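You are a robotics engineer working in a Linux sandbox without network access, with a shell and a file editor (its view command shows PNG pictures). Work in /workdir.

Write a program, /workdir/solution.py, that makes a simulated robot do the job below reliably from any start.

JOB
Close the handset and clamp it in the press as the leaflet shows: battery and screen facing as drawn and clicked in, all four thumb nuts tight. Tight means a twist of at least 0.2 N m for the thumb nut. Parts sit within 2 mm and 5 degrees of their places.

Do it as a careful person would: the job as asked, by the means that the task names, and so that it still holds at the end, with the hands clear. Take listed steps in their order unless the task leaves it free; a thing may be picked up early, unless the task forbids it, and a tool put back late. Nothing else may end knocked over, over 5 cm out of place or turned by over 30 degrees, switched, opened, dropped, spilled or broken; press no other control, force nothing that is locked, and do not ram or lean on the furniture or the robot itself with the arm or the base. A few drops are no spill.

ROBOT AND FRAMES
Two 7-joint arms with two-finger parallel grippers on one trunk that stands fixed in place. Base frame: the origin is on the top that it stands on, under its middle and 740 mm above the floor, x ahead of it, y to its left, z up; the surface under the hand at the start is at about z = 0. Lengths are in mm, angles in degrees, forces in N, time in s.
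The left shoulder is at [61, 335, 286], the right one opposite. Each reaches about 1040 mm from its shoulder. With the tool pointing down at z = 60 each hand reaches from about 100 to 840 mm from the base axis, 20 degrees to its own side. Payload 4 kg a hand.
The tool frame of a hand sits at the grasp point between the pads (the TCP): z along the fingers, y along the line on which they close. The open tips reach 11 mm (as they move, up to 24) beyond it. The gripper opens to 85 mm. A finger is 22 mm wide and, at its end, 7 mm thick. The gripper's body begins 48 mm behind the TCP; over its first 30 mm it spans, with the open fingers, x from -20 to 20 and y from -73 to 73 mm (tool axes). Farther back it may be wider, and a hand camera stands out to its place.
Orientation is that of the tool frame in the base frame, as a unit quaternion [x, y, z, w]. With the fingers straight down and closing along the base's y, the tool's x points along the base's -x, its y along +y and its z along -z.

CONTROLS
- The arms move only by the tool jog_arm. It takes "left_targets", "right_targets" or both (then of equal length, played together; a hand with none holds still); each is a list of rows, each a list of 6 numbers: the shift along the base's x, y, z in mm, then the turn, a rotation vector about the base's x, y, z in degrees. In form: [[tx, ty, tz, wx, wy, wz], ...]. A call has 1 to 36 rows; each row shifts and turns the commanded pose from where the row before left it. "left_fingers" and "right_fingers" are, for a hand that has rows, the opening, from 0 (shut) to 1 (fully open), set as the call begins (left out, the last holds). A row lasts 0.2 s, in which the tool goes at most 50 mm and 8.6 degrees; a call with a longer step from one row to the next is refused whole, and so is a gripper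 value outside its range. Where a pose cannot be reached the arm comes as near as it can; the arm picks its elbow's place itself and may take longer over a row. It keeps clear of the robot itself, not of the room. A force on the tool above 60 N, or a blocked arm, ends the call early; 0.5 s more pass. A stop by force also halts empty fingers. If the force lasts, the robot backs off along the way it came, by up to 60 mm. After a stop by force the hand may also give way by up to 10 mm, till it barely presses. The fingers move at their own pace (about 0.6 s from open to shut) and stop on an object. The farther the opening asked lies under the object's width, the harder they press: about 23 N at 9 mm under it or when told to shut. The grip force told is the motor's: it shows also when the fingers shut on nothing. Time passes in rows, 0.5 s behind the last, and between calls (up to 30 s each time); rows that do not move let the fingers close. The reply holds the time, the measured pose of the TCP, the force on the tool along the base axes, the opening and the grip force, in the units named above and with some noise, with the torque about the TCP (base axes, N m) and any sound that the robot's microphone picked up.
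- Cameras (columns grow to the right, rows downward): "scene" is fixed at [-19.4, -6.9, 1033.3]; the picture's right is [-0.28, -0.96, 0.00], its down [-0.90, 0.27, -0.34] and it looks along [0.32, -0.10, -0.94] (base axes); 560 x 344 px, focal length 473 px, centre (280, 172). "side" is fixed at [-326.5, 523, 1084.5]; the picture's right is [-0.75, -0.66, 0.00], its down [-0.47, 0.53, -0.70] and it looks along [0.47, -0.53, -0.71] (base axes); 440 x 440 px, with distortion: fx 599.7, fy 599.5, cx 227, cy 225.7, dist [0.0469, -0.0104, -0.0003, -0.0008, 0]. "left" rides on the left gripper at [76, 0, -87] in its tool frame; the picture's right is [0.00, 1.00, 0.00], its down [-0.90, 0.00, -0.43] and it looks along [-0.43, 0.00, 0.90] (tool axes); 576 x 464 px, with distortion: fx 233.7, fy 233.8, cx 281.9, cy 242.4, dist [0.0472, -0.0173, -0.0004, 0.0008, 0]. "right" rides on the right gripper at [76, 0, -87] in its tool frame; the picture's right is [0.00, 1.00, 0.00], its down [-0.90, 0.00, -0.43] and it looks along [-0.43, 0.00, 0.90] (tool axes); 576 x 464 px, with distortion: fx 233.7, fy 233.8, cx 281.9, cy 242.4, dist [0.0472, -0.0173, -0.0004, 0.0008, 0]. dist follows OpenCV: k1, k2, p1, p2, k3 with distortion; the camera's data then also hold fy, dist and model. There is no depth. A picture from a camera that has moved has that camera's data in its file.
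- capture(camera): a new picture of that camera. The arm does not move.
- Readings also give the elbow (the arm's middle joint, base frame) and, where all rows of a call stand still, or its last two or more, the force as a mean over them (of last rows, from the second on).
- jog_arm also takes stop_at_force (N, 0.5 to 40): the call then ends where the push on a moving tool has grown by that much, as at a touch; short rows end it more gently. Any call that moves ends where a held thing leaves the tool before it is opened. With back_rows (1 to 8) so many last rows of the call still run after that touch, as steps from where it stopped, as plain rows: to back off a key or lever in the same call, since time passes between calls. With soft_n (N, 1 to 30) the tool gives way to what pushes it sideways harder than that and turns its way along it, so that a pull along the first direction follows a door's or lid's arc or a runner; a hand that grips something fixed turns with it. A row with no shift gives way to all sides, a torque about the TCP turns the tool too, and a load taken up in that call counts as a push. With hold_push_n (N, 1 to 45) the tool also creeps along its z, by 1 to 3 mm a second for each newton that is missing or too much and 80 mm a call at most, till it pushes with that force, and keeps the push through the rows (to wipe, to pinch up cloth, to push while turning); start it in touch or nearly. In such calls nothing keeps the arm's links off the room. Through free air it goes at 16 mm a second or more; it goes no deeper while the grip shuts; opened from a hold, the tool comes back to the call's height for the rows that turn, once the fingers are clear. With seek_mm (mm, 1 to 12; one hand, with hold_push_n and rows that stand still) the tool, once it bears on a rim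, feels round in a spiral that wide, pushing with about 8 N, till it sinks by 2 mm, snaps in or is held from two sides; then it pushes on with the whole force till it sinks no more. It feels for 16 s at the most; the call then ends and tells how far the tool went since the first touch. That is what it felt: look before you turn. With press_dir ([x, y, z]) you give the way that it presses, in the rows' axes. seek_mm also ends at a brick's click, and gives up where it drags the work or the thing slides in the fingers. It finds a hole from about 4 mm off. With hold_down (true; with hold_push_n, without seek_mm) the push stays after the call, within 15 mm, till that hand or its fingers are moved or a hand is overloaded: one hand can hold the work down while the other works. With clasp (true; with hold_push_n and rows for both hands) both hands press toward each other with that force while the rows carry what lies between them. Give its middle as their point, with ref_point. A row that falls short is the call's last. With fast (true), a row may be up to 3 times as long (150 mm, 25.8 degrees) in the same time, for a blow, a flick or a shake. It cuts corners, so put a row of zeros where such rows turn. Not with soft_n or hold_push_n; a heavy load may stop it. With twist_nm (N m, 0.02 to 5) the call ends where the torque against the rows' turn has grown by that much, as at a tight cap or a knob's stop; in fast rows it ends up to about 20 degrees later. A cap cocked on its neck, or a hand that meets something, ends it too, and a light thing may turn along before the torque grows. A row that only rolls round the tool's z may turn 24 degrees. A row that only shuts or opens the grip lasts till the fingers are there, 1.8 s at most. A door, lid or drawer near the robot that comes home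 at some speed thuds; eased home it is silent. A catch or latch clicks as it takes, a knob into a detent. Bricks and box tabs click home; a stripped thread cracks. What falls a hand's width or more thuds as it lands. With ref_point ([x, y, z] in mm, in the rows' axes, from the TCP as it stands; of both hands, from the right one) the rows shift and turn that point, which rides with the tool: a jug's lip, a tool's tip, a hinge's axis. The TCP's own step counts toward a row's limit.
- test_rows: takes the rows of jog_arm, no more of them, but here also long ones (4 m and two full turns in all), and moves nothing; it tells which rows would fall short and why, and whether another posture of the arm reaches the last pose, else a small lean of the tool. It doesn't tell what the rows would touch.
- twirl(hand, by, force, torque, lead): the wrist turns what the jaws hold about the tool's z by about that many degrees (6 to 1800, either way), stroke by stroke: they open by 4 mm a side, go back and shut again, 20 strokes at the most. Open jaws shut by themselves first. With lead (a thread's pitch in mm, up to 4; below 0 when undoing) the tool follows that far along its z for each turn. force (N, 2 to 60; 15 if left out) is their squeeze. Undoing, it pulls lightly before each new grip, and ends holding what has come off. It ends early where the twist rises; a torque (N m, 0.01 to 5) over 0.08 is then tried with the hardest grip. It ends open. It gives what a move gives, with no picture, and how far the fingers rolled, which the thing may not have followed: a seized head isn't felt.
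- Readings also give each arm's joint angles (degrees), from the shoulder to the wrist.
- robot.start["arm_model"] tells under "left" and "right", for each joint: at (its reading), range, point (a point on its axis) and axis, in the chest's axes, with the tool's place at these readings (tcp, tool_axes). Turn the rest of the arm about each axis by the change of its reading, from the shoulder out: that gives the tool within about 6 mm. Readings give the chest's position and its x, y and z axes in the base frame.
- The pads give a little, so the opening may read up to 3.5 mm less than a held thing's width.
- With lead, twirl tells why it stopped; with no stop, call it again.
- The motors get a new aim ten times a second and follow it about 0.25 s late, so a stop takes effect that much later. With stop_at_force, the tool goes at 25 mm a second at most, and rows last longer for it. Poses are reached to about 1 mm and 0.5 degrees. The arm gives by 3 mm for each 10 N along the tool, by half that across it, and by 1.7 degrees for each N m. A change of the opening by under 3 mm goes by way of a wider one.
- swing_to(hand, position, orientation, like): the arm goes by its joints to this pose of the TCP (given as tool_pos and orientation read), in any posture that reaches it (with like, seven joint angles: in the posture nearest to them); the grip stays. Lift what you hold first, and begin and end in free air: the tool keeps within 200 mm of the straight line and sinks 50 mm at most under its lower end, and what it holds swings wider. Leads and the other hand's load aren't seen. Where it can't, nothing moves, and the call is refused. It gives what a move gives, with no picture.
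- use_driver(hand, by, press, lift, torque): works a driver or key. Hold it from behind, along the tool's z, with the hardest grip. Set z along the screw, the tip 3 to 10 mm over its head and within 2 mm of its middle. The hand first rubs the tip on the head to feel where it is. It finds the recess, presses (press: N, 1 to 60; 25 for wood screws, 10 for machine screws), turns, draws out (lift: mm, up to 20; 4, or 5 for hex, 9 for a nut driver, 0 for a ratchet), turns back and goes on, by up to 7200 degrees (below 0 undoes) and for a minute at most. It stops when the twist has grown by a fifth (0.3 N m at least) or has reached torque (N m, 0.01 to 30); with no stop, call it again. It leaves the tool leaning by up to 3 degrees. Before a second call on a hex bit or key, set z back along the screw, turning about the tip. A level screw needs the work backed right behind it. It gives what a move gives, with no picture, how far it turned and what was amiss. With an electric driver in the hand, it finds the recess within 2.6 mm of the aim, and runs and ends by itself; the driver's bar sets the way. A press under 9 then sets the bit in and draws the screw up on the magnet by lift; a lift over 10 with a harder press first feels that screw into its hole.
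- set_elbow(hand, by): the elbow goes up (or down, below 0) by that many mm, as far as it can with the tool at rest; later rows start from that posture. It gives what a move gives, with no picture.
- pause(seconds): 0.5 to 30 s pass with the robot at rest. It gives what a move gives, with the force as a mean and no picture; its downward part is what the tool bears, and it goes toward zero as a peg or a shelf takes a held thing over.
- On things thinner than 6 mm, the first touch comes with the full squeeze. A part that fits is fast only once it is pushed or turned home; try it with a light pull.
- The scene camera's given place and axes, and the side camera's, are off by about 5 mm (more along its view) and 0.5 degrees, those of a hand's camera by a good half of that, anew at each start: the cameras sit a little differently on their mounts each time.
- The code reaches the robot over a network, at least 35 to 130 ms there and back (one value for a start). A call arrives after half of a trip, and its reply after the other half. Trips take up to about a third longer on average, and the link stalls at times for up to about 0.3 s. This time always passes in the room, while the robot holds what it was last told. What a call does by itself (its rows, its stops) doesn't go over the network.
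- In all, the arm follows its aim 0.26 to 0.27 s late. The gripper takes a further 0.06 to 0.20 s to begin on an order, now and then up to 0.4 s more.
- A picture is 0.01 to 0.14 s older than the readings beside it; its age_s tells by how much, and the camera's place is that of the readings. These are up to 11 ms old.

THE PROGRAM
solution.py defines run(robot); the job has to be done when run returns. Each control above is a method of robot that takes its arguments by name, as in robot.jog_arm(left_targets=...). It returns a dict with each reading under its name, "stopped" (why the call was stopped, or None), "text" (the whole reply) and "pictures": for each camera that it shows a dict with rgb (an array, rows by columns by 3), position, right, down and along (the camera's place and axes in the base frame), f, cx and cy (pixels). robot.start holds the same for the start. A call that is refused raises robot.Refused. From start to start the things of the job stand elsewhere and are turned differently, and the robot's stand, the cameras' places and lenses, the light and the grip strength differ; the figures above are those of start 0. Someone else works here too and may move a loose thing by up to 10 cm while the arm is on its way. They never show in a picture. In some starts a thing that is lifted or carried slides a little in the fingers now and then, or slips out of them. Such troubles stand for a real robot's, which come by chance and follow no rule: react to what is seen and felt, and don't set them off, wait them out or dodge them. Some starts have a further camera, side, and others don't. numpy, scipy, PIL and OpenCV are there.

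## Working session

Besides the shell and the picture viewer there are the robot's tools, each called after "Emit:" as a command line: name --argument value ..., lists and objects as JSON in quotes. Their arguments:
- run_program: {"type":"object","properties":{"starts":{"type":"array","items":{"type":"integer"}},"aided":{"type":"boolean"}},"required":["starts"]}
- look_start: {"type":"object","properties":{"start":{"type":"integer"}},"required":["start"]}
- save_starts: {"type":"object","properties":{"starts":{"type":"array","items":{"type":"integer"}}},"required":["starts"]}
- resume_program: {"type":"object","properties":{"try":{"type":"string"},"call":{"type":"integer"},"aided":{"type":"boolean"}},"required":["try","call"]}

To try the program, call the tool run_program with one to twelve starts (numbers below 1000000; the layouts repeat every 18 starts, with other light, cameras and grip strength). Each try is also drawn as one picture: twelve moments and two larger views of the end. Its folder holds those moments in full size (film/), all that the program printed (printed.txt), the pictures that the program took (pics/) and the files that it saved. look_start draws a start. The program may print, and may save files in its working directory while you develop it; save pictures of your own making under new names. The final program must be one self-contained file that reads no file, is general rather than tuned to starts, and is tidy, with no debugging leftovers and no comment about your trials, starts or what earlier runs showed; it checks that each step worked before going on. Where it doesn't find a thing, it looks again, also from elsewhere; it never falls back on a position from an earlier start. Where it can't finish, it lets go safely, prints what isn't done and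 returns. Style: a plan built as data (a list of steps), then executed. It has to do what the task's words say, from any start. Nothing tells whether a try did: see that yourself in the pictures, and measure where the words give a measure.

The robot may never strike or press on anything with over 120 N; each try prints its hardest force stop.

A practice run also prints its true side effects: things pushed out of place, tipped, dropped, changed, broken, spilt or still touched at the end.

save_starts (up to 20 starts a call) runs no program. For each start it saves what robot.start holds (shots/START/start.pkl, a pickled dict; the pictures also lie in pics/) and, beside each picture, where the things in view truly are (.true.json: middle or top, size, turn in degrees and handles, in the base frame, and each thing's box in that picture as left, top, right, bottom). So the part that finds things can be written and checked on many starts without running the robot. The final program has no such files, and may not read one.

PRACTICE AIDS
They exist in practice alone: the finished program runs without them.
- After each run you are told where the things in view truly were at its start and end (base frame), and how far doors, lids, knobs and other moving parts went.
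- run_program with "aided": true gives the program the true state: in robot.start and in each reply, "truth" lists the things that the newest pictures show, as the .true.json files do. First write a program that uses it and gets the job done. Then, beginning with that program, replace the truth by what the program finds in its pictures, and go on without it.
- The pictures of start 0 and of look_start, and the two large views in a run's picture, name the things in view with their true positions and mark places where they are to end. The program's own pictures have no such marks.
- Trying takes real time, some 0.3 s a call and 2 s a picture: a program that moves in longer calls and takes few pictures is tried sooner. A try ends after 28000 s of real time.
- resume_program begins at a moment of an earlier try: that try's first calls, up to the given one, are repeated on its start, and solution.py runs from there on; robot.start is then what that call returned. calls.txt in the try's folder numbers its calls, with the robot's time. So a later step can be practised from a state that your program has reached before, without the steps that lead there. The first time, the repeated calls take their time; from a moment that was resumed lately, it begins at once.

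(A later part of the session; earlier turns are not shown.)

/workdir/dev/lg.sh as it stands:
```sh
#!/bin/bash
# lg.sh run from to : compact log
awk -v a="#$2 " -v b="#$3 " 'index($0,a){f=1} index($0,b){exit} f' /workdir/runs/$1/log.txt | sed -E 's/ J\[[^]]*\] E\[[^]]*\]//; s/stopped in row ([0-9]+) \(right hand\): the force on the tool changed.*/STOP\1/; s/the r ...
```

Emit:
run_program --starts '[16,17,1,9,40,41,44,47,42,46,52,53]' --aided true

```text
start 16: the program ran to its end; ended at 1420 s after 484 calls; force stops 0; side effects: none; picture: runs/038_start16/film.png
truly, at the start (base frame, mm): press base middle [345.0, -405.0, 25.0], turned -90.0 degrees; blue silicone pad middle [237.0, -261.0, 16.0], turned -91.0 degrees; red silicone pad middle [386.0, -174.0, 17.0], turned -91.0 degrees; open handset middle [384.0, -264.0, 17.0], turned -91.0 degrees; press plate middle [418.0, -648.0, 22.0], turned 93.0 degrees; stop sleeve middle [132.0, -579.0, 10.0], turned -157.0 degrees; stop sleeve middle [451.0, -361.0, 10.0], turned 92.0 degrees; stop sleeve middle [185.0, -608.0, 10.0], turned -86.0 degrees; stop sleeve middle [143.0, -436.0, 10.0], turned 88.0 degrees; long battery middle [313.0, -97.0, 16.0], turned -91.0 degrees; new screen middle [239.0, -171.0, 16.0], turned -91.0 degrees; thumb nut middle [303.0, -510.0, 13.0], turned 33.0 degrees; thumb nut middle [99.0, -679.0, 8.0], turned -4.0 degrees; thumb nut middle [111.0, -500.0, 8.0], turned 114.0 degrees; thumb nut middle [210.0, -432.0, 8.0], turned -59.0 degrees; yellow polishing cloth middle [137.0, -954.0, 14.0], its own corners [[160.0, -939.0, 1.0], [153.0, -1043.0, 1.0], [219.0, -1009.0, 30.0], [139.0, -811.0, 1.0]], 29% lying open
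truly, at the end (base frame, mm): press base middle [345.0, -405.0, 25.0], turned -90.0 degrees; blue silicone pad middle [345.0, -405.0, 18.0], turned -90.0 degrees; red silicone pad middle [345.0, -405.0, 32.0], turned -90.0 degrees; open handset middle [345.0, -405.0, 23.0], turned -90.0 degrees; press plate middle [345.0, -405.0, 52.0], turned 90.0 degrees; stop sleeve middle [293.0, -357.0, 26.0], turned 169.0 degrees; stop sleeve middle [398.0, -358.0, 26.0], turned 15.0 degrees; stop sleeve middle [293.0, -453.0, 26.0], turned -115.0 degrees; stop sleeve middle [397.0, -454.0, 26.0], turned 50.0 degrees; long battery middle [341.0, -414.0, 24.0], turned -90.0 degrees; new screen middle [345.0, -405.0, 28.0], turned -90.0 degrees; thumb nut middle [397.0, -357.0, 51.0], turned 34.0 degrees; thumb nut middle [293.0, -453.0, 51.0], turned 31.0 degrees; thumb nut middle [397.0, -453.0, 51.0], turned 155.0 degrees; thumb nut middle [293.0, -357.0, 51.0], turned -4.0 degrees; parts board middle [353.0, -595.0, 3.0], turned -90.0 degrees
[86] lay the open handset on the pad: the part slipped out of the fingers
[484] The handset is closed and clamped.

start 17: the program ran to its end; ended at 1499 s after 532 calls; force stops 0; side effects: none; picture: runs/038_start17/film.png
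truly, at the start (base frame, mm): press base middle [345.0, -105.0, 25.0], turned -90.0 degrees; blue silicone pad middle [253.0, 39.0, 16.0], turned -94.0 degrees; red silicone pad middle [406.0, 118.0, 17.0], turned -94.0 degrees; open handset middle [400.0, 28.0, 17.0], turned -94.0 degrees; press plate middle [411.0, -375.0, 22.0], turned 100.0 degrees; stop sleeve middle [151.0, -171.0, 10.0], turned 70.0 degrees; stop sleeve middle [171.0, -275.0, 10.0], turned -125.0 degrees; stop sleeve middle [154.0, -338.0, 10.0], turned -8.0 degrees; stop sleeve middle [424.0, -280.0, 15.0], turned 142.0 degrees; long battery middle [338.0, 198.0, 16.0], turned -94.0 degrees; new screen middle [259.0, 129.0, 16.0], turned -94.0 degrees; thumb nut middle [111.0, -193.0, 8.0], turned 94.0 degrees; thumb nut middle [483.0, -185.0, 13.0], turned 118.0 degrees; thumb nut middle [197.0, -188.0, 10.0], turned 161.0 degrees; thumb nut middle [286.0, -268.0, 13.0], turned -104.0 degrees; parts board middle [353.0, -295.0, 3.0], turned -90.0 degrees
truly, at the end (base frame, mm): press base middle [345.0, -105.0, 25.0], turned -90.0 degrees; blue silicone pad middle [345.0, -105.0, 18.0], turned -90.0 degrees; red silicone pad middle [346.0, -105.0, 32.0], turned -90.0 degrees; open handset middle [346.0, -105.0, 23.0], turned -90.0 degrees; press plate middle [345.0, -105.0, 52.0], turned 90.0 degrees; stop sleeve middle [294.0, -153.0, 26.0], turned -64.0 degrees; stop sleeve middle [294.0, -57.0, 26.0], turned -98.0 degrees; stop sleeve middle [397.0, -152.0, 26.0], turned 67.0 degrees; stop sleeve middle [398.0, -57.0, 26.0], turned -147.0 degrees; long battery middle [342.0, -113.0, 24.0], turned -90.0 degrees; new screen middle [346.0, -105.0, 28.0], turned -90.0 degrees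; thumb nut middle [293.0, -57.0, 51.0], turned 85.0 degrees; thumb nut middle [397.0, -57.0, 51.0], turned 104.0 degrees; thumb nut middle [397.0, -153.0, 51.0], turned 154.0 degrees; thumb nut middle [293.0, -153.0, 51.0], turned -113.0 degrees; grey cloth tray middle [350.0, -640.0, 15.0], turned -90.0 degrees
[309] screw on nut 2: the thumb nut is not where it was seen
[532] The handset is closed and clamped.

start 1: the program ran to its end; ended at 1443 s after 518 calls; force stops 0; side effects: none; picture: runs/038_start1/film.png
truly, at the start (base frame, mm): press base middle [295.0, -155.0, 25.0], turned -90.0 degrees; blue silicone pad middle [140.0, -22.0, 16.0], turned -89.0 degrees; red silicone pad middle [285.0, 70.0, 17.0], turned -89.0 degrees; open handset middle [287.0, -20.0, 17.0], turned -89.0 degrees; press plate middle [357.0, -336.0, 22.0], turned -109.0 degrees; stop sleeve middle [129.0, -162.0, 10.0], turned 15.0 degrees; stop sleeve middle [221.0, -403.0, 15.0], turned 93.0 degrees; stop sleeve middle [3.0, -433.0, 10.0], turned -37.0 degrees; stop sleeve middle [80.0, -445.0, 10.0], turned -30.0 degrees; long battery middle [210.0, 144.0, 16.0], turned -89.0 degrees; new screen middle [138.0, 68.0, 16.0], turned -89.0 degrees; thumb nut middle [196.0, -306.0, 13.0], turned 46.0 degrees; thumb nut middle [119.0, -200.0, 8.0], turned 176.0 degrees; thumb nut middle [417.0, -179.0, 8.0], turned -142.0 degrees; thumb nut middle [364.0, -465.0, 8.0], turned 108.0 degrees; leaflet middle [564.0, -155.0, 133.0], turned -90.0 degrees
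truly, at the end (base frame, mm): press base middle [296.0, -156.0, 25.0], turned -90.0 degrees; blue silicone pad middle [296.0, -156.0, 18.0], turned -90.0 degrees; red silicone pad middle [296.0, -156.0, 32.0], turned -91.0 degrees; open handset middle [296.0, -156.0, 23.0], turned -90.0 degrees; press plate middle [295.0, -157.0, 52.0], turned -90.0 degrees; stop sleeve middle [244.0, -203.0, 26.0], turned -65.0 degrees; stop sleeve middle [347.0, -108.0, 26.0], turned 179.0 degrees; stop sleeve middle [347.0, -204.0, 26.0], turned -39.0 degrees; long battery middle [292.0, -164.0, 24.0], turned -91.0 degrees; new screen middle [296.0, -156.0, 28.0], turned -90.0 degrees; thumb nut middle [244.0, -107.0, 51.0], turned 26.0 degrees; thumb nut middle [347.0, -204.0, 51.0], turned 139.0 degrees; thumb nut middle [243.0, -203.0, 51.0], turned -165.0 degrees; thumb nut middle [348.0, -108.0, 51.0], turned 159.0 degrees; grey cloth tray middle [300.0, -690.0, 15.0], turned -90.0 degrees; parts board middle [303.0, -345.0, 3.0], turned -90.0 degrees
[518] The handset is closed and clamped.

start 9: the program ran to its end; ended at 1378 s after 486 calls; force stops 0; side effects: none; picture: runs/038_start9/film.png
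truly, at the start (base frame, mm): press base middle [295.0, -55.0, 25.0], turned -90.0 degrees; blue silicone pad middle [206.0, 69.0, 16.0], turned -89.0 degrees; red silicone pad middle [351.0, 162.0, 17.0], turned -89.0 degrees; open handset middle [353.0, 72.0, 17.0], turned -89.0 degrees; press plate middle [373.0, -240.0, 22.0], turned -90.0 degrees; stop sleeve middle [437.0, -15.0, 10.0], turned -161.0 degrees; stop sleeve middle [432.0, -138.0, 15.0], turned 107.0 degrees; stop sleeve middle [269.0, -227.0, 15.0], turned 69.0 degrees; stop sleeve middle [21.0, -255.0, 10.0], turned -77.0 degrees; long battery middle [275.0, 235.0, 16.0], turned -89.0 degrees; new screen middle [204.0, 159.0, 16.0], turned -89.0 degrees; thumb nut middle [419.0, -73.0, 8.0], turned -12.0 degrees; thumb nut middle [176.0, -91.0, 8.0], turned -89.0 degrees; thumb nut middle [94.0, -149.0, 8.0], turned 176.0 degrees; thumb nut middle [128.0, -52.0, 8.0], turned 150.0 degrees; leaflet middle [564.0, -55.0, 133.0], turned -90.0 degrees
truly, at the end (base frame, mm): press base middle [295.0, -55.0, 25.0], turned -90.0 degrees; blue silicone pad middle [295.0, -55.0, 18.0], turned -90.0 degrees; red silicone pad middle [295.0, -55.0, 32.0], turned -90.0 degrees; open handset middle [295.0, -55.0, 23.0], turned -90.0 degrees; press plate middle [295.0, -55.0, 52.0], turned -90.0 degrees; stop sleeve middle [242.0, -103.0, 26.0], turned 123.0 degrees; stop sleeve middle [348.0, -7.0, 26.0], turned 158.0 degrees; stop sleeve middle [243.0, -6.0, 26.0], turned 127.0 degrees; stop sleeve middle [346.0, -103.0, 26.0], turned -91.0 degrees; long battery middle [291.0, -63.0, 24.0], turned -90.0 degrees; new screen middle [295.0, -55.0, 28.0], turned -90.0 degrees; thumb nut middle [347.0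, -7.0, 51.0], turned -10.0 degrees; thumb nut middle [243.0, -103.0, 51.0], turned -90.0 degrees; thumb nut middle [347.0, -103.0, 51.0], turned -137.0 degrees; thumb nut middle [243.0, -7.0, 51.0], turned 79.0 degrees; grey cloth tray middle [300.0, -590.0, 15.0], turned -90.0 degrees
[486] The handset is closed and clamped.

start 40: the program ran to its end; ended at 1476 s after 510 calls; force stops 0; side effects: none; picture: runs/038_start40/film.png
truly, at the start (base frame, mm): press base middle [345.0, -105.0, 25.0], turned -90.0 degrees; blue silicone pad middle [239.0, 31.0, 16.0], turned -89.0 degrees; red silicone pad middle [384.0, 123.0, 17.0], turned -89.0 degrees; open handset middle [386.0, 33.0, 17.0], turned -89.0 degrees; press plate middle [423.0, -290.0, 22.0], turned -90.0 degrees; stop sleeve middle [187.0, -47.0, 10.0], turned -109.0 degrees; stop sleeve middle [218.0, -87.0, 10.0], turned -148.0 degrees; stop sleeve middle [184.0, -322.0, 10.0], turned 92.0 degrees; long battery middle [309.0, 197.0, 16.0], turned -89.0 degrees; new screen middle [237.0, 121.0, 16.0], turned -89.0 degrees; thumb nut middle [304.0, -343.0, 13.0], turned -162.0 degrees; thumb nut middle [101.0, -176.0, 8.0], turned -21.0 degrees; thumb nut middle [296.0, -284.0, 13.0], turned -8.0 degrees; thumb nut middle [110.0, -115.0, 8.0], turned -92.0 degrees; parts board middle [353.0, -295.0, 3.0], turned -90.0 degrees; leaflet middle [614.0, -105.0, 133.0], turned -90.0 degrees
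truly, at the end (base frame, mm): press base middle [345.0, -105.0, 25.0], turned -91.0 degrees; blue silicone pad middle [346.0, -105.0, 18.0], turned -91.0 degrees; red silicone pad middle [345.0, -104.0, 32.0], turned -91.0 degrees; open handset middle [346.0, -104.0, 23.0], turned -91.0 degrees; press plate middle [344.0, -105.0, 52.0], turned -91.0 degrees; stop sleeve middle [292.0, -152.0, 26.0], turned -61.0 degrees; stop sleeve middle [398.0, -57.0, 26.0], turned -105.0 degrees; stop sleeve middle [294.0, -55.0, 26.0], turned 138.0 degrees; stop sleeve middle [397.0, -154.0, 26.0], turned 59.0 degrees; long battery middle [342.0, -113.0, 24.0], turned -91.0 degrees; new screen middle [346.0, -104.0, 28.0], turned -91.0 degrees; thumb nut middle [398.0, -57.0, 51.0], turned -144.0 degrees; thumb nut middle [397.0, -153.0, 51.0], turned -113.0 degrees; thumb nut middle [293.0, -152.0, 51.0], turned -16.0 degrees; thumb nut middle [294.0, -56.0, 51.0], turned -159.0 degrees; grey cloth tray middle [350.0, -640.0, 15.0], turned -90.0 degrees
[510] The handset is closed and clamped.

start 41: the program ran to its end; ended at 1759 s after 708 calls; force stops 0; side effects: none; picture: runs/038_start41/film.png
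truly, at the start (base frame, mm): press base middle [295.0, -55.0, 25.0], turned -90.0 degrees; blue silicone pad middle [226.0, 69.0, 16.0], turned -88.0 degrees; red silicone pad middle [371.0, 163.0, 17.0], turned -88.0 degrees; open handset middle [373.0, 73.0, 17.0], turned -88.0 degrees; press plate middle [373.0, -240.0, 22.0], turned -90.0 degrees; stop sleeve middle [98.0, -16.0, 10.0], turned -14.0 degrees; stop sleeve middle [408.0, -86.0, 10.0], turned -61.0 degrees; stop sleeve middle [161.0, -13.0, 10.0], turned -117.0 degrees; stop sleeve middle [195.0, -273.0, 15.0], turned 61.0 degrees; long battery middle [295.0, 236.0, 16.0], turned -88.0 degrees; new screen middle [224.0, 159.0, 16.0], turned -88.0 degrees; thumb nut middle [21.0, -216.0, 8.0], turned -57.0 degrees; thumb nut middle [109.0, -119.0, 8.0], turned 86.0 degrees; thumb nut middle [109.0, -239.0, 8.0], turned -14.0 degrees; thumb nut middle [252.0, -253.0, 13.0], turned 84.0 degrees; leaflet middle [564.0, -55.0, 133.0], turned -90.0 degrees
truly, at the end (base frame, mm): press base middle [295.0, -56.0, 25.0], turned -89.0 degrees; blue silicone pad middle [296.0, -56.0, 18.0], turned -89.0 degrees; red silicone pad middle [296.0, -56.0, 32.0], turned -89.0 degrees; open handset middle [296.0, -56.0, 23.0], turned -90.0 degrees; press plate middle [296.0, -56.0, 52.0], turned -89.0 degrees; stop sleeve middle [243.0, -8.0, 26.0], turned 130.0 degrees; stop sleeve middle [347.0, -7.0, 26.0], turned -2.0 degrees; stop sleeve middle [244.0, -105.0, 26.0], turned -108.0 degrees; stop sleeve middle [347.0, -103.0, 26.0], turned -39.0 degrees; long battery middle [292.0, -64.0, 24.0], turned -90.0 degrees; new screen middle [296.0, -56.0, 28.0], turned -89.0 degrees; thumb nut middle [243.0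, -8.0, 51.0], turned -173.0 degrees; thumb nut middle [347.0, -7.0, 51.0], turned 35.0 degrees; thumb nut middle [348.0, -103.0, 51.0], turned -4.0 degrees; thumb nut middle [244.0, -104.0, 51.0], turned 87.0 degrees; grey cloth tray middle [300.0, -590.0, 15.0], turned -90.0 degrees
[114] click the battery in: the part slipped out of the fingers
[174] click the battery in: a move ended 14 mm short: out of reach
[332] put sleeve 2 on its stud: the sleeve is not where it was seen
[708] The handset is closed and clamped.

start 44: the program ran to its end; ended at 1351 s after 434 calls; force stops 0; side effects: none; picture: runs/038_start44/film.png
truly, at the start (base frame, mm): press base middle [345.0, -55.0, 25.0], turned -90.0 degrees; blue silicone pad middle [253.0, 91.0, 16.0], turned -93.0 degrees; red silicone pad middle [405.0, 173.0, 17.0], turned -93.0 degrees; open handset middle [400.0, 83.0, 17.0], turned -93.0 degrees; press plate middle [370.0, -206.0, 22.0], turned 77.0 degrees; stop sleeve middle [98.0, -241.0, 10.0], turned -19.0 degrees; stop sleeve middle [367.0, -329.0, 15.0], turned -114.0 degrees; stop sleeve middle [145.0, -186.0, 10.0], turned -32.0 degrees; stop sleeve middle [108.0, -198.0, 10.0], turned -123.0 degrees; long battery middle [336.0, 252.0, 16.0], turned -93.0 degrees; new screen middle [259.0, 181.0, 16.0], turned -93.0 degrees; thumb nut middle [485.0, -133.0, 13.0], turned 114.0 degrees; thumb nut middle [260.0, -244.0, 13.0], turned -174.0 degrees; thumb nut middle [480.0, -9.0, 8.0], turned 100.0 degrees; thumb nut middle [171.0, -93.0, 8.0], turned 27.0 degrees; parts board middle [353.0, -245.0, 3.0], turned -90.0 degrees
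truly, at the end (base frame, mm): press base middle [345.0, -55.0, 25.0], turned -90.0 degrees; blue silicone pad middle [345.0, -55.0, 18.0], turned -90.0 degrees; red silicone pad middle [345.0, -55.0, 32.0], turned -90.0 degrees; open handset middle [345.0, -55.0, 23.0], turned -90.0 degrees; press plate middle [345.0, -56.0, 52.0], turned 90.0 degrees; stop sleeve middle [396.0, -103.0, 26.0], turned 2.0 degrees; stop sleeve middle [397.0, -8.0, 26.0], turned -24.0 degrees; stop sleeve middle [292.0, -103.0, 26.0], turned -138.0 degrees; stop sleeve middle [294.0, -7.0, 26.0], turned -106.0 degrees; long battery middle [341.0, -64.0, 24.0], turned -90.0 degrees; new screen middle [345.0, -55.0, 28.0], turned -90.0 degrees; thumb nut middle [293.0, -7.0, 51.0], turned -2.0 degrees; thumb nut middle [397.0, -103.0, 51.0], turned 151.0 degrees; thumb nut middle [293.0, -103.0, 51.0], turned 71.0 degrees; thumb nut middle [397.0, -7.0, 51.0], turned -6.0 degrees; grey cloth tray middle [350.0, -590.0, 15.0], turned -90.0 degrees
[434] The handset is closed and clamped.

start 47: the program ran to its end; ended at 1553 s after 557 calls; force stops 0; side effects: none; picture: runs/038_start47/film.png
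truly, at the start (base frame, mm): press base middle [345.0, -105.0, 25.0], turned -90.0 degrees; blue silicone pad middle [240.0, 23.0, 16.0], turned -90.0 degrees; red silicone pad middle [387.0, 112.0, 17.0], turned -90.0 degrees; open handset middle [387.0, 22.0, 17.0], turned -90.0 degrees; press plate middle [417.0, -354.0, 22.0], turned 28.0 degrees; stop sleeve middle [108.0, -168.0, 10.0], turned 142.0 degrees; stop sleeve middle [390.0, -226.0, 15.0], turned 57.0 degrees; stop sleeve middle [241.0, -195.0, 15.0], turned -75.0 degrees; stop sleeve middle [438.0, -201.0, 15.0], turned 88.0 degrees; long battery middle [314.0, 188.0, 16.0], turned -90.0 degrees; new screen middle [240.0, 113.0, 16.0], turned -90.0 degrees; thumb nut middle [211.0, -84.0, 8.0], turned -36.0 degrees; thumb nut middle [302.0, -379.0, 13.0], turned -82.0 degrees; thumb nut middle [202.0, -412.0, 10.0], turned -138.0 degrees; thumb nut middle [110.0, -220.0, 8.0], turned 70.0 degrees; parts board middle [353.0, -295.0, 3.0], turned -90.0 degrees
truly, at the end (base frame, mm): press base middle [346.0, -106.0, 25.0], turned -90.0 degrees; blue silicone pad middle [346.0, -106.0, 18.0], turned -90.0 degrees; red silicone pad middle [346.0, -106.0, 32.0], turned -90.0 degrees; open handset middle [346.0, -106.0, 23.0], turned -90.0 degrees; press plate middle [345.0, -107.0, 52.0], turned 90.0 degrees; stop sleeve middle [398.0, -154.0, 26.0], turned 7.0 degrees; stop sleeve middle [397.0, -59.0, 26.0], turned 91.0 degrees; stop sleeve middle [294.0, -58.0, 26.0], turned -35.0 degrees; stop sleeve middle [293.0, -154.0, 26.0], turned 158.0 degrees; long battery middle [342.0, -115.0, 24.0], turned -90.0 degrees; new screen middle [346.0, -106.0, 28.0], turned -90.0 degrees; thumb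 nut middle [293.0, -154.0, 51.0], turned -106.0 degrees; thumb nut middle [398.0, -58.0, 51.0], turned -47.0 degrees; thumb nut middle [397.0, -154.0, 51.0], turned 150.0 degrees; thumb nut middle [294.0, -58.0, 51.0], turned 43.0 degrees; grey cloth tray middle [350.0, -640.0, 15.0], turned -90.0 degrees
[302] screw on nut 1: the fingers do not hold the thumb nut
[557] The handset is closed and clamped.

start 42: the program ran to its end; ended at 1708 s after 649 calls; force stops 0; side effects: none; picture: runs/038_start42/film.png
truly, at the start (base frame, mm): press base middle [295.0, -105.0, 25.0], turned -90.0 degrees; blue silicone pad middle [230.0, 15.0, 16.0], turned -90.0 degrees; red silicone pad middle [377.0, 105.0, 17.0], turned -90.0 degrees; open handset middle [377.0, 15.0, 17.0], turned -90.0 degrees; press plate middle [373.0, -290.0, 22.0], turned -90.0 degrees; stop sleeve middle [50.0, -52.0, 10.0], turned 142.0 degrees; stop sleeve middle [412.0, -373.0, 15.0], turned -28.0 degrees; stop sleeve middle [159.0, -103.0, 10.0], turned 167.0 degrees; stop sleeve middle [327.0, -387.0, 15.0], turned -56.0 degrees; long battery middle [303.0, 180.0, 16.0], turned -90.0 degrees; new screen middle [230.0, 105.0, 16.0], turned -90.0 degrees; thumb nut middle [109.0, -201.0, 8.0], turned -159.0 degrees; thumb nut middle [83.0, -132.0, 8.0], turned -138.0 degrees; thumb nut middle [193.0, -237.0, 13.0], turned -34.0 degrees; thumb nut middle [118.0, -48.0, 8.0], turned 135.0 degrees; leaflet middle [567.0, -108.0, 133.0], turned -90.0 degrees
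truly, at the end (base frame, mm): press base middle [295.0, -105.0, 25.0], turned -89.0 degrees; blue silicone pad middle [295.0, -105.0, 18.0], turned -89.0 degrees; red silicone pad middle [295.0, -106.0, 32.0], turned -89.0 degrees; open handset middle [295.0, -105.0, 23.0], turned -89.0 degrees; press plate middle [295.0, -105.0, 52.0], turned -90.0 degrees; stop sleeve middle [348.0, -152.0, 26.0], turned 83.0 degrees; stop sleeve middle [242.0, -57.0, 26.0], turned 164.0 degrees; stop sleeve middle [244.0, -155.0, 26.0], turned -159.0 degrees; stop sleeve middle [346.0, -56.0, 26.0], turned 117.0 degrees; long battery middle [291.0, -114.0, 24.0], turned -88.0 degrees; new screen middle [295.0, -105.0, 28.0], turned -89.0 degrees; thumb nut middle [348.0, -153.0, 51.0], turned 147.0 degrees; thumb nut middle [244.0, -154.0, 51.0], turned 166.0 degrees; thumb nut middle [242.0, -58.0, 51.0], turned -34.0 degrees; thumb nut middle [346.0, -57.0, 51.0], turned 122.0 degrees; grey cloth tray middle [300.0, -640.0, 15.0], turned -90.0 degrees
[204] put sleeve 1 on its stud: the part slipped out of the fingers
[265] put sleeve 1 on its stud: the part slipped out of the fingers
[649] The handset is closed and clamped.

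start 46: the program ran to its end; ended at 1425 s after 482 calls; force stops 0; side effects: none; picture: runs/038_start46/film.png
truly, at the start (base frame, mm): press base middle [345.0, -55.0, 25.0], turned -90.0 degrees; blue silicone pad middle [280.0, 65.0, 16.0], turned -90.0 degrees; red silicone pad middle [427.0, 155.0, 17.0], turned -90.0 degrees; open handset middle [427.0, 65.0, 17.0], turned -90.0 degrees; press plate middle [423.0, -240.0, 22.0], turned -90.0 degrees; stop sleeve middle [268.0, -214.0, 15.0], turned -164.0 degrees; stop sleeve middle [193.0, -94.0, 10.0], turned 41.0 degrees; stop sleeve middle [161.0, -57.0, 10.0], turned -142.0 degrees; stop sleeve middle [304.0, -260.0, 15.0], turned 113.0 degrees; long battery middle [353.0, 230.0, 16.0], turned -90.0 degrees; new screen middle [280.0, 155.0, 16.0], turned -90.0 degrees; thumb nut middle [475.0, -58.0, 8.0], turned 71.0 degrees; thumb nut middle [119.0, 39.0, 8.0], turned 62.0 degrees; thumb nut middle [256.0, -154.0, 13.0], turned 88.0 degrees; thumb nut middle [353.0, -336.0, 13.0], turned -125.0 degrees; leaflet middle [614.0, -55.0, 133.0], turned -90.0 degrees
truly, at the end (base frame, mm): press base middle [345.0, -55.0, 25.0], turned -90.0 degrees; blue silicone pad middle [345.0, -55.0, 18.0], turned -90.0 degrees; red silicone pad middle [345.0, -55.0, 32.0], turned -90.0 degrees; open handset middle [345.0, -54.0, 23.0], turned -90.0 degrees; press plate middle [345.0, -54.0, 52.0], turned -90.0 degrees; stop sleeve middle [397.0, -103.0, 26.0], turned 76.0 degrees; stop sleeve middle [293.0, -102.0, 26.0], turned 70.0 degrees; stop sleeve middle [293.0, -7.0, 26.0], turned -126.0 degrees; stop sleeve middle [397.0, -6.0, 26.0], turned -180.0 degrees; long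 battery middle [341.0, -63.0, 24.0], turned -90.0 degrees; new screen middle [345.0, -54.0, 28.0], turned -90.0 degrees; thumb nut middle [293.0, -7.0, 51.0], turned 71.0 degrees; thumb nut middle [397.0, -103.0, 51.0], turned -22.0 degrees; thumb nut middle [293.0, -103.0, 51.0], turned 59.0 degrees; thumb nut middle [397.0, -7.0, 51.0], turned -98.0 degrees; grey cloth tray middle [350.0, -590.0, 15.0], turned -90.0 degrees
[374] screw on nut 4: the part slipped out of the fingers
[482] The handset is closed and clamped.

start 52: the program ran to its end; ended at 1509 s after 521 calls; force stops 0; side effects: none; picture: runs/038_start52/film.png
truly, at the start (base frame, mm): press base middle [345.0, -405.0, 25.0], turned -90.0 degrees; blue silicone pad middle [237.0, -261.0, 16.0], turned -91.0 degrees; red silicone pad middle [386.0, -174.0, 17.0], turned -91.0 degrees; open handset middle [384.0, -264.0, 17.0], turned -91.0 degrees; press plate middle [418.0, -648.0, 22.0], turned 93.0 degrees; stop sleeve middle [132.0, -579.0, 10.0], turned -157.0 degrees; stop sleeve middle [451.0, -361.0, 10.0], turned 92.0 degrees; stop sleeve middle [185.0, -608.0, 10.0], turned -86.0 degrees; stop sleeve middle [143.0, -436.0, 10.0], turned 88.0 degrees; long battery middle [313.0, -97.0, 16.0], turned -91.0 degrees; new screen middle [239.0, -171.0, 16.0], turned -91.0 degrees; thumb nut middle [303.0, -510.0, 13.0], turned 33.0 degrees; thumb nut middle [99.0, -679.0, 8.0], turned -4.0 degrees; thumb nut middle [111.0, -500.0, 8.0], turned 114.0 degrees; thumb nut middle [210.0, -432.0, 8.0], turned -59.0 degrees; yellow polishing cloth middle [137.0, -954.0, 14.0], its own corners [[160.0, -939.0, 1.0], [153.0, -1043.0, 1.0], [219.0, -1009.0, 30.0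], [139.0, -811.0, 1.0]], 29% lying open
truly, at the end (base frame, mm): press base middle [344.0, -406.0, 25.0], turned -92.0 degrees; blue silicone pad middle [344.0, -406.0, 18.0], turned -91.0 degrees; red silicone pad middle [344.0, -406.0, 32.0], turned -91.0 degrees; open handset middle [344.0, -406.0, 23.0], turned -91.0 degrees; press plate middle [345.0, -405.0, 52.0], turned 89.0 degrees; stop sleeve middle [294.0, -357.0, 26.0], turned 158.0 degrees; stop sleeve middle [397.0, -360.0, 26.0], turned 0.0 degrees; stop sleeve middle [292.0, -452.0, 26.0], turned -116.0 degrees; stop sleeve middle [395.0, -455.0, 26.0], turned 68.0 degrees; long battery middle [340.0, -414.0, 24.0], turned -91.0 degrees; new screen middle [344.0, -406.0, 28.0], turned -91.0 degrees; thumb nut middle [397.0, -359.0, 51.0], turned 40.0 degrees; thumb nut middle [291.0, -452.0, 51.0], turned -5.0 degrees; thumb nut middle [395.0, -455.0, 51.0], turned 159.0 degrees; thumb nut middle [293.0, -357.0, 51.0], turned -35.0 degrees; parts board middle [353.0, -595.0, 3.0], turned -90.0 degrees
[309] screw on nut 2: the thumb nut is not where it was seen
[521] The handset is closed and clamped.

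start 53: the program ran to its end; ended at 1506 s after 553 calls; force stops 0; side effects: none; picture: runs/038_start53/film.png
truly, at the start (base frame, mm): press base middle [345.0, -105.0, 25.0], turned -90.0 degrees; blue silicone pad middle [253.0, 39.0, 16.0], turned -94.0 degrees; red silicone pad middle [406.0, 118.0, 17.0], turned -94.0 degrees; open handset middle [400.0, 28.0, 17.0], turned -94.0 degrees; press plate middle [411.0, -375.0, 22.0], turned 100.0 degrees; stop sleeve middle [151.0, -171.0, 10.0], turned 70.0 degrees; stop sleeve middle [171.0, -275.0, 10.0], turned -125.0 degrees; stop sleeve middle [154.0, -338.0, 10.0], turned -8.0 degrees; stop sleeve middle [424.0, -280.0, 15.0], turned 142.0 degrees; long battery middle [338.0, 198.0, 16.0], turned -94.0 degrees; new screen middle [259.0, 129.0, 16.0], turned -94.0 degrees; thumb nut middle [111.0, -193.0, 8.0], turned 94.0 degrees; thumb nut middle [483.0, -185.0, 13.0], turned 118.0 degrees; thumb nut middle [197.0, -188.0, 10.0], turned 161.0 degrees; thumb nut middle [286.0, -268.0, 13.0], turned -104.0 degrees; parts board middle [353.0, -295.0, 3.0], turned -90.0 degrees
truly, at the end (base frame, mm): press base middle [345.0, -106.0, 25.0], turned -90.0 degrees; blue silicone pad middle [345.0, -106.0, 18.0], turned -90.0 degrees; red silicone pad middle [345.0, -106.0, 32.0], turned -90.0 degrees; open handset middle [345.0, -105.0, 23.0], turned -90.0 degrees; press plate middle [345.0, -105.0, 52.0], turned 90.0 degrees; stop sleeve middle [292.0, -153.0, 26.0], turned -46.0 degrees; stop sleeve middle [293.0, -57.0, 26.0], turned -113.0 degrees; stop sleeve middle [397.0, -154.0, 26.0], turned 80.0 degrees; stop sleeve middle [397.0, -58.0, 26.0], turned -144.0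 degrees; long battery middle [341.0, -114.0, 24.0], turned -90.0 degrees; new screen middle [345.0, -105.0, 28.0], turned -90.0 degrees; thumb nut middle [293.0, -57.0, 51.0], turned 71.0 degrees; thumb nut middle [397.0, -58.0, 51.0], turned 102.0 degrees; thumb nut middle [397.0, -154.0, 51.0], turned 164.0 degrees; thumb nut middle [293.0, -153.0, 51.0], turned -113.0 degrees; grey cloth tray middle [350.0, -640.0, 15.0], turned -90.0 degrees
[286] lay the clear plate on: the part slipped out of the fingers
[553] The handset is closed and clamped.
```

```bash
cd /workdir/dev; for x in "16 78 112" "41 106 130" "41 160 182" "47 294 306"; do set -- $x; echo "--- $1"; ./lg.sh 038_start$1 $2 $3 150 | grep -v "capture\|fing=85\|SETBACK\|set_e"; done
```

```text
--- 16
  #78 j1 t128/333 [384.8, -264.6, 30.7] h-0.7 tilt0.2 gap70.9 F[0 0 0] 
  #79 j1 t129/334 [383.9, -264.3, 30.7] h-0.7 tilt0.5 gap70.9 F[0 0 0] 
  #80 j1 t130/335 [384.5, -264.9, 30.5] h-1.1 tilt0.2 gap70.9 F[0 0 0] 
  #81 j1 t131/335 [383.6, -263.7, 30.5] h-1.1 tilt0.2 gap70.9 F[ 0  0 -1] 
  #82 j1 t132/336 [383.7, -263.7, 30.6] h-0.7 tilt0.2 gap70.9 F[-1  0  1] 
  #83 j1 t133/336 [383.7, -264.5, 30.4] h-0.7 tilt0.6 gap70.9 F[-1  0  0] 
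  #84 j1 fing=53 t134/337 [384.1, -264.5, 30.5] h-0.7 tilt0.6 gap58.8 F[1 0 0] 
  #85 j2 t135/337 [384.4, -264.4, 78.6] h-0.7 tilt0.5 gap58.8 F[1 0 0] 
  #86 j4 t137/339 [344.4, -406.1, 91.5] h-0.2 tilt0.1 gap52.9 F[1 0 0] stopped in row 4 (right hand): the held thing left the tool; the commanded pose
PRINT lay the open handset on the pad: the part slipped out of the fingers
  #88 j1 fing=63 t140/341 [344.4, -406.1, 91.5] h-0.2 tilt0.1 gap62.6 F[1 1 0] 
  #89 j10 stop=10 t142/342 [343.9, -406.4, 139.4] h-0.2 tilt0.1 gap62.6 F[0 0 0] 
@ check_press 
@ recover 
@   measure score 0.63 err [ 0.1  0.1  0.   0.   0.  -0.2]
@ inspect open handset off [ 0.1  0.1  0.   0.   0.  -0.2] at [ 345.3 -405.4   23.5] slope 0.0 err [ 0.3 -0.4  0. ] yaw -0.1 ttilt 0
=== click the battery in  (call 93, t 145)
--- 41
@ confirm battery at [294.5 234.8  16. ] slope 0.0 err [-0.5 -1.2  0. ] yaw -0.3 ttilt 0
  #107 j1 t168/349 [294.4, 235.1, 57.7] h1.8 tilt0.2 gap45.0 F[ 0 -1  0] 
  #108 j5 stop=6 t169/350 [296.4, 233.4, 30.8] h1.7 tilt0.2 gap45.0 F[0 1 0] 
  #109 j1 t171/351 [292.6, 235.0, 32.5] h1.8 tilt0.2 gap45.0 F[0 0 1] 
  #110 j1 t172/352 [294.5, 234.1, 33.4] h1.3 tilt0.4 gap45.0 F[ 0 -1 -1] 
  #111 j1 t172/352 [294.8, 234.6, 33.3] h1.7 tilt0.2 gap45.0 F[ 0  1 -1] 
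  #112 j1 fing=26 t174/353 [295.6, 235.3, 33.9] h1.7 tilt0.2 gap32.8 F[0 0 1] 
  #113 j2 t175/354 [294.9, 234.6, 83.6] h1.8 tilt0.3 gap32.8 F[0 0 0] 
  #114 j8 t177/357 [292.4, 50.1, 89.6] h3.0 tilt0.3 gap26.7 F[0 0 0] stopped in row 7 (right hand): the held thing left the tool; the commanded pose i
PRINT click the battery in: the part slipped out of the fingers
  #116 j1 fing=37 t180/358 [292.5, 51.0, 89.4] h3.0 tilt0.2 gap36.6 F[0 0 0] 
  #117 j10 stop=10 t183/360 [292.9, 51.9, 138.2] h3.0 tilt0.3 gap36.6 F[-1  0  0] 
@ check_press 
@ recover 
@   measure score 0.07 err [ 1.4 -0.3  0.   0.   0.  -2. ]
@   measure score 0.13 err [ 1.   0.3  1.2 -7.7  0.8 -0.2]
@   measure score 0.13 err [ 1.1  0.4  1.4 -7.5  0.5 -0. ]
@ inspect battery NOT SEEN
--- 41
@ survey 
@    battery [277.7  78.4  16. ] slope 0 score 0.81 n7
@    screen [223.3 158.1  16. ] slope 0 score 0.93 n5
@    red pad [370.9 162.2  16.5] slope 0 score 0.96 n4
@    clear plate [ 373.  -240.4    9. ] slope 0 score 0.95 n5
@    thumb nut [ 108.5 -119.5    7.5] slope 0 score 0.68 n6
@    thumb nut [ 108.6 -239.5    7.5] slope 0 score 0.59 n5
@    thumb nut [ 251.9 -253.3   12.5] slope 0 score 0.58 n4
@    thumb nut [  20.7 -216.6    7.5] slope 0 score 0.48 n4
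@    sleeve [407.8 -86.1  10.6] slope 1 score 0.87 n7
@    sleeve [ 96.8 -16.2   9.5] slope 0 score 0.86 n6
@    sleeve [160.4 -14.1   9.5] slope 0 score 0.85 n9
@    sleeve [ 194.6 -273.6   14.5] slope 0 score 0.79 n5
  #162 j13 fing=45 t268/453 [279.5, 81.1, 81.7] h-24.2 tilt0.4 gap45.2 F[1 0 0] 
@ confirm battery at [277.6  78.4  16. ] slope 0.0 err [-0.4 -0.6  0. ] yaw 0.4 ttilt 0
  #165 j1 t270/456 [276.0, 79.3, 59.1] h-24.8 tilt0.3 gap45.2 F[0 0 0] 
  #166 j6 stop=6 t272/457 [277.6, 76.5, 35.6] h-25.0 tilt0.2 gap45.8 F[ 1 -1  5] 
  #167 j1 t273/458 [277.7, 77.3, 35.2] h-24.4 tilt0.6 gap46.3 F[-1 -4 10] 
  #168 j1 t274/459 [277.8, 77.6, 35.2] h-24.5 tilt0.3 gap47.0 F[-1 -5 12] 
  #169 j1 t274/459 [278.0, 77.7, 35.2] h-25.0 tilt0.2 gap47.0 F[ 0 -7 14] 
  #170 j1 t275/460 [278.3, 78.2, 34.7] h-24.5 tilt0.2 gap47.9 F[-1 -7 21] 
  #171 j1 t276/461 [278.3, 78.4, 34.6] h-24.5 tilt0.3 gap48.5 F[ 1 -8 23] 
  #172 j1 t278/462 [278.6, 78.6, 34.6] h-25.0 tilt0.3 gap48.5 F[ 0 -7 23] 
  #173 j1 fing=25 t279/463 [276.7, 76.5, 37.0] h-25.0 tilt0.2 gap32.8 F[ -2 -12  31] 
  #174 j2 t280/464 [276.1, 81.4, 71.8] h-24.8 tilt1.4 gap32.8 F[ 0  0 -1] 
PRINT click the battery in: a move ended 14 mm short: out of reach
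  #176 j10 stop=10 t284/467 [275.0, 79.4, 119.5] h-25.0 tilt1.4 gap32.8 F[0 1 0] 
  #177 j5 t286/469 [294.8, 234.4, 80.4] h1.9 tilt0.3 gap32.8 F[-1  0 -1] 
  #178 j1 t287/470 [296.5, 234.5, 49.7] h1.3 tilt0.4 gap32.8 F[0 0 0] 
  #179 j7 stop=4 t289/471 [295.9, 236.8, 37.2] h1.3 tilt0.3 gap32.8 F[0 0 0] STOP7
@ lower short 2.6
  #180 j1 fing=41 t290/472 [295.9, 236.7, 37.2] h1.3 tilt0.3 gap41.1 F[-1  0 -1] 
  #181 j2 t291/473 [294.1, 237.9, 84.4] h1.3 tilt0.2 gap41.1 F[ 0 -1  0] 
@ set_aside 
--- 47
@ confirm thumb nut at [210.9 -84.7   7.5] slope 0.0 err [-0.1 -0.7  0. ] yaw 0.0 ttilt 0
  #295 j1 t435/674 [209.7, -84.9, 53.0] h60.0 tilt0.2 gap43.0 F[0 0 0] 
  #296 j6 stop=6 t437/675 [213.4, -84.4, 26.8] h60.0 tilt0.2 gap43.0 F[1 1 0] 
  #297 j1 t437/676 [211.4, -84.7, 29.1] h60.0 tilt0.0 gap43.0 F[0 0 0] 
  #298 j1 t438/676 [210.7, -84.0, 27.8] h60.0 tilt0.0 gap43.0 F[0 1 0] 
  #299 j1 t439/677 [210.4, -85.8, 26.7] h60.0 tilt0.0 gap43.0 F[-1  0  0] 
  #300 j1 t440/677 [210.6, -83.7, 28.0] h60.0 tilt0.4 gap43.0 F[ 1  0 -1] 
  #301 j1 t441/678 [211.0, -84.9, 28.2] h60.0 tilt0.3 gap43.0 F[0 0 1] 
  #302 j1 fing=18 t442/678 [211.0, -84.8, 28.2] h60.0 tilt0.4 gap18.2 F[ 1  0 -1] 
PRINT screw on nut 1: the fingers do not hold the thumb nut
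  #304 j1 fing=28 t444/680 [211.0, -84.8, 28.1] h60.0 tilt0.3 gap28.3 F[0 0 0] 
  #305 j10 stop=10 t447/681 [211.5, -84.1, 75.6] h59.9 tilt0.4 gap28.3 F[1 0 0] 
```

```bash
cd /workdir/dev; for x in "42 198 208" "42 250 268" "46 366 400" "53 279 290"; do set -- $x; echo "--- $1"; ./lg.sh 038_start$1 $2 $3 170 | grep -v "capture\|fing=85\|SETBACK\|set_e"; done; for s in 16 41 42 47 46 53; do echo $s; grep -A9 "^@ survey" ../runs/038_start$s/log.txt | grep "^@    " | tail -n +15 | grep -v "slope 0 " | cut -c1-80; done
```

```text
--- 42
  #198 j1 t269/474 [326.7, -386.2, 60.0] h-14.9 tilt0.4 gap31.9 F[0 0 0] 
  #199 j5 stop=6 t271/475 [328.4, -388.5, 33.6] h-14.9 tilt0.3 gap31.9 F[0 0 2] 
  #200 j1 t272/476 [326.1, -386.0, 35.2] h-14.9 tilt0.2 gap31.9 F[0 0 0] 
  #201 j1 t273/476 [326.8, -386.8, 35.6] h-14.9 tilt0.3 gap31.9 F[-1  0  0] 
  #202 j1 fing=8 t274/477 [326.8, -386.8, 35.6] h-15.4 tilt0.3 gap14.1 F[0 0 0] 
  #203 j2 t275/478 [326.5, -383.5, 83.9] h-15.4 tilt0.3 gap14.1 F[0 0 0] 
  #204 j17 t278/481 [341.2, -183.4, 97.0] h56.1 tilt0.1 gap7.9 F[0 0 0] stopped in row 14 (right hand): the held thing left the tool; the commanded pose is now the measur
PRINT put sleeve 1 on its stud: the part slipped out of the fingers
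  #206 j1 fing=18 t281/482 [341.5, -184.5, 97.1] h55.9 tilt0.1 gap18.1 F[0 0 0] 
  #207 j10 stop=10 t284/483 [340.6, -184.6, 145.2] h55.8 tilt0.2 gap18.1 F[0 0 0] 
--- 42
@ survey 
@    clear plate [ 373.4 -290.2    9. ] slope 0 score 0.84 n8
@    thumb nut [ 192.7 -237.2   12.5] slope 0 score 0.81 n9
@    thumb nut [117.8 -47.6   7.5] slope 0 score 0.81 n6
@    thumb nut [ 108.7 -201.2    7.5] slope 0 score 0.69 n6
@    thumb nut [  82.8 -131.9    7.5] slope 0 score 0.65 n4
@    sleeve [ 158.6 -103.5    9.5] slope 0 score 0.87 n8
@    sleeve [ 333.6 -284.7   23.5] slope 0 score 0.84 n8
@    sleeve [ 49.1 -52.5   9.5] slope 0 score 0.83 n5
@    sleeve [ 412.5 -373.2   14.5] slope 0 score 0.81 n6
  #254 j5 fing=32 t366/630 [331.0, -284.2, 89.1] h14.9 tilt0.3 gap32.5 F[0 1 1] 
@ confirm sleeve at [ 333.9 -284.8   23.5] slope 0.0 err [-0.1  0.2  1. ] yaw 0.0 ttilt 0
  #257 j1 t369/633 [334.5, -286.6, 69.8] h14.9 tilt0.4 gap32.5 F[0 1 0] 
  #258 j6 stop=6 t370/635 [334.6, -283.5, 46.0] h14.9 tilt0.2 gap32.5 F[1 0 0] 
  #259 j1 t371/635 [334.3, -285.8, 43.2] h14.9 tilt0.4 gap32.5 F[-1  0  0] 
  #260 j1 t372/636 [333.0, -283.9, 44.7] h15.1 tilt0.5 gap32.5 F[0 0 0] 
  #261 j1 t373/636 [334.8, -284.6, 43.3] h15.1 tilt0.2 gap32.5 F[1 0 1] 
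  #262 j1 t374/637 [333.5, -285.0, 43.7] h15.1 tilt0.2 gap32.5 F[0 0 0] 
  #263 j1 fing=8 t376/638 [333.6, -285.4, 43.6] h15.1 tilt0.2 gap14.0 F[1 0 0] 
  #264 j2 t376/639 [334.7, -287.0, 90.9] h14.9 tilt0.3 gap14.0 F[1 0 1] 
  #265 j11 t379/641 [339.0, -158.4, 100.8] h59.7 tilt0.4 gap7.3 F[0 0 0] stopped in row 8 (right hand): the held thing left the tool; the commanded pose is now the measur
PRINT put sleeve 1 on its stud: the part slipped out of the fingers
  #267 j1 fing=17 t382/642 [339.0, -159.7, 100.6] h59.5 tilt0.4 gap17.2 F[-1  0  0] 
--- 46
  #366 j1 t1020/1362 [118.0, 38.4, 27.6] h164.7 tilt0.3 gap43.0 F[0 0 0] 
  #367 j1 t1021/1362 [119.3, 38.2, 27.5] h165.3 tilt0.6 gap43.0 F[0 1 0] 
  #368 j1 t1022/1362 [117.9, 38.1, 28.2] h164.7 tilt0.3 gap43.0 F[ 0 -1  0] 
  #369 j1 t1022/1363 [119.6, 38.1, 28.5] h165.2 tilt0.3 gap43.0 F[1 1 0] 
  #370 j1 t1023/1363 [118.1, 38.5, 26.8] h164.7 tilt0.3 gap43.0 F[1 0 0] 
  #371 j1 t1024/1364 [118.1, 38.4, 27.8] h165.2 tilt0.3 gap43.0 F[ 0  0 -1] 
  #372 j1 fing=20 t1026/1365 [118.6, 38.8, 27.7] h165.3 tilt0.2 gap23.9 F[0 1 0] 
  #373 j2 t1027/1366 [118.8, 38.0, 76.4] h165.3 tilt0.1 gap23.9 F[0 0 0] 
  #374 j17 t1029/1368 [205.0, -5.9, 90.2] h122.8 tilt0.2 gap22.4 F[0 0 0] stopped in row 7 (right hand): the held thing left the tool; the commanded pose is now the measu
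PRINT screw on nut 4: the part slipped out of the fingers
  #376 j1 fing=30 t1032/1369 [204.3, -5.2, 90.1] h123.0 tilt0.2 gap29.7 F[0 0 0] 
  #377 j10 stop=10 t1034/1370 [204.4, -5.5, 138.5] h123.0 tilt0.2 gap29.7 F[0 0 0] 
@ check_press 
@ recover 
@   measure score 0.00 err [0. 0. 0. 0. 0. 0.]
@   measure score 0.03 err [0.7 1.7 0.  0.  0.  0. ]
@   measure score 0.03 err [-0.8  1.4  0.   0.   0.   0. ]
@ inspect thumb nut NOT SEEN
--- 53
  #279 j1 t387/589 [412.8, -374.0, 49.8] h-5.5 tilt0.1 gap40.1 F[0 1 0] 
  #280 j1 t388/590 [410.9, -374.7, 49.9] h-5.0 tilt0.1 gap40.1 F[ 1 -1  0] 
  #281 j1 t388/590 [412.5, -373.8, 50.0] h-5.0 tilt0.5 gap40.1 F[0 0 0] 
  #282 j1 t389/591 [412.2, -374.8, 49.6] h-5.5 tilt0.1 gap40.1 F[0 0 0] 
  #283 j1 t390/591 [411.2, -373.9, 49.6] h-5.0 tilt0.1 gap40.1 F[0 0 0] 
  #284 j1 t391/592 [412.3, -373.9, 49.8] h-5.0 tilt0.1 gap40.1 F[-1  0 -1] 
  #285 j1 fing=22 t392/593 [412.3, -374.3, 49.7] h-5.5 tilt0.1 gap27.9 F[ 1 -1  1] 
  #286 j2 t394/594 [412.1, -374.2, 96.5] h-5.5 tilt0.2 gap22.8 F[0 0 0] stopped in row 2 (right hand): the held thing left the tool; the commanded pose is now the measure
PRINT lay the clear plate on: the part slipped out of the fingers
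  #288 j1 fing=33 t396/596 [412.2, -374.2, 96.5] h-5.5 tilt0.2 gap32.9 F[0 1 1] 
  #289 j10 stop=10 t399/598 [412.5, -374.2, 145.0] h-5.5 tilt0.1 gap33.4 F[ 0 -1  0] 
16
41
@    sleeve [407.8 -86.1  10.6] slope 1 score 0.87 n7
@    sleeve [407.8 -86.1  10.6] slope 1 score 0.91 n6
42
47
46
53
```

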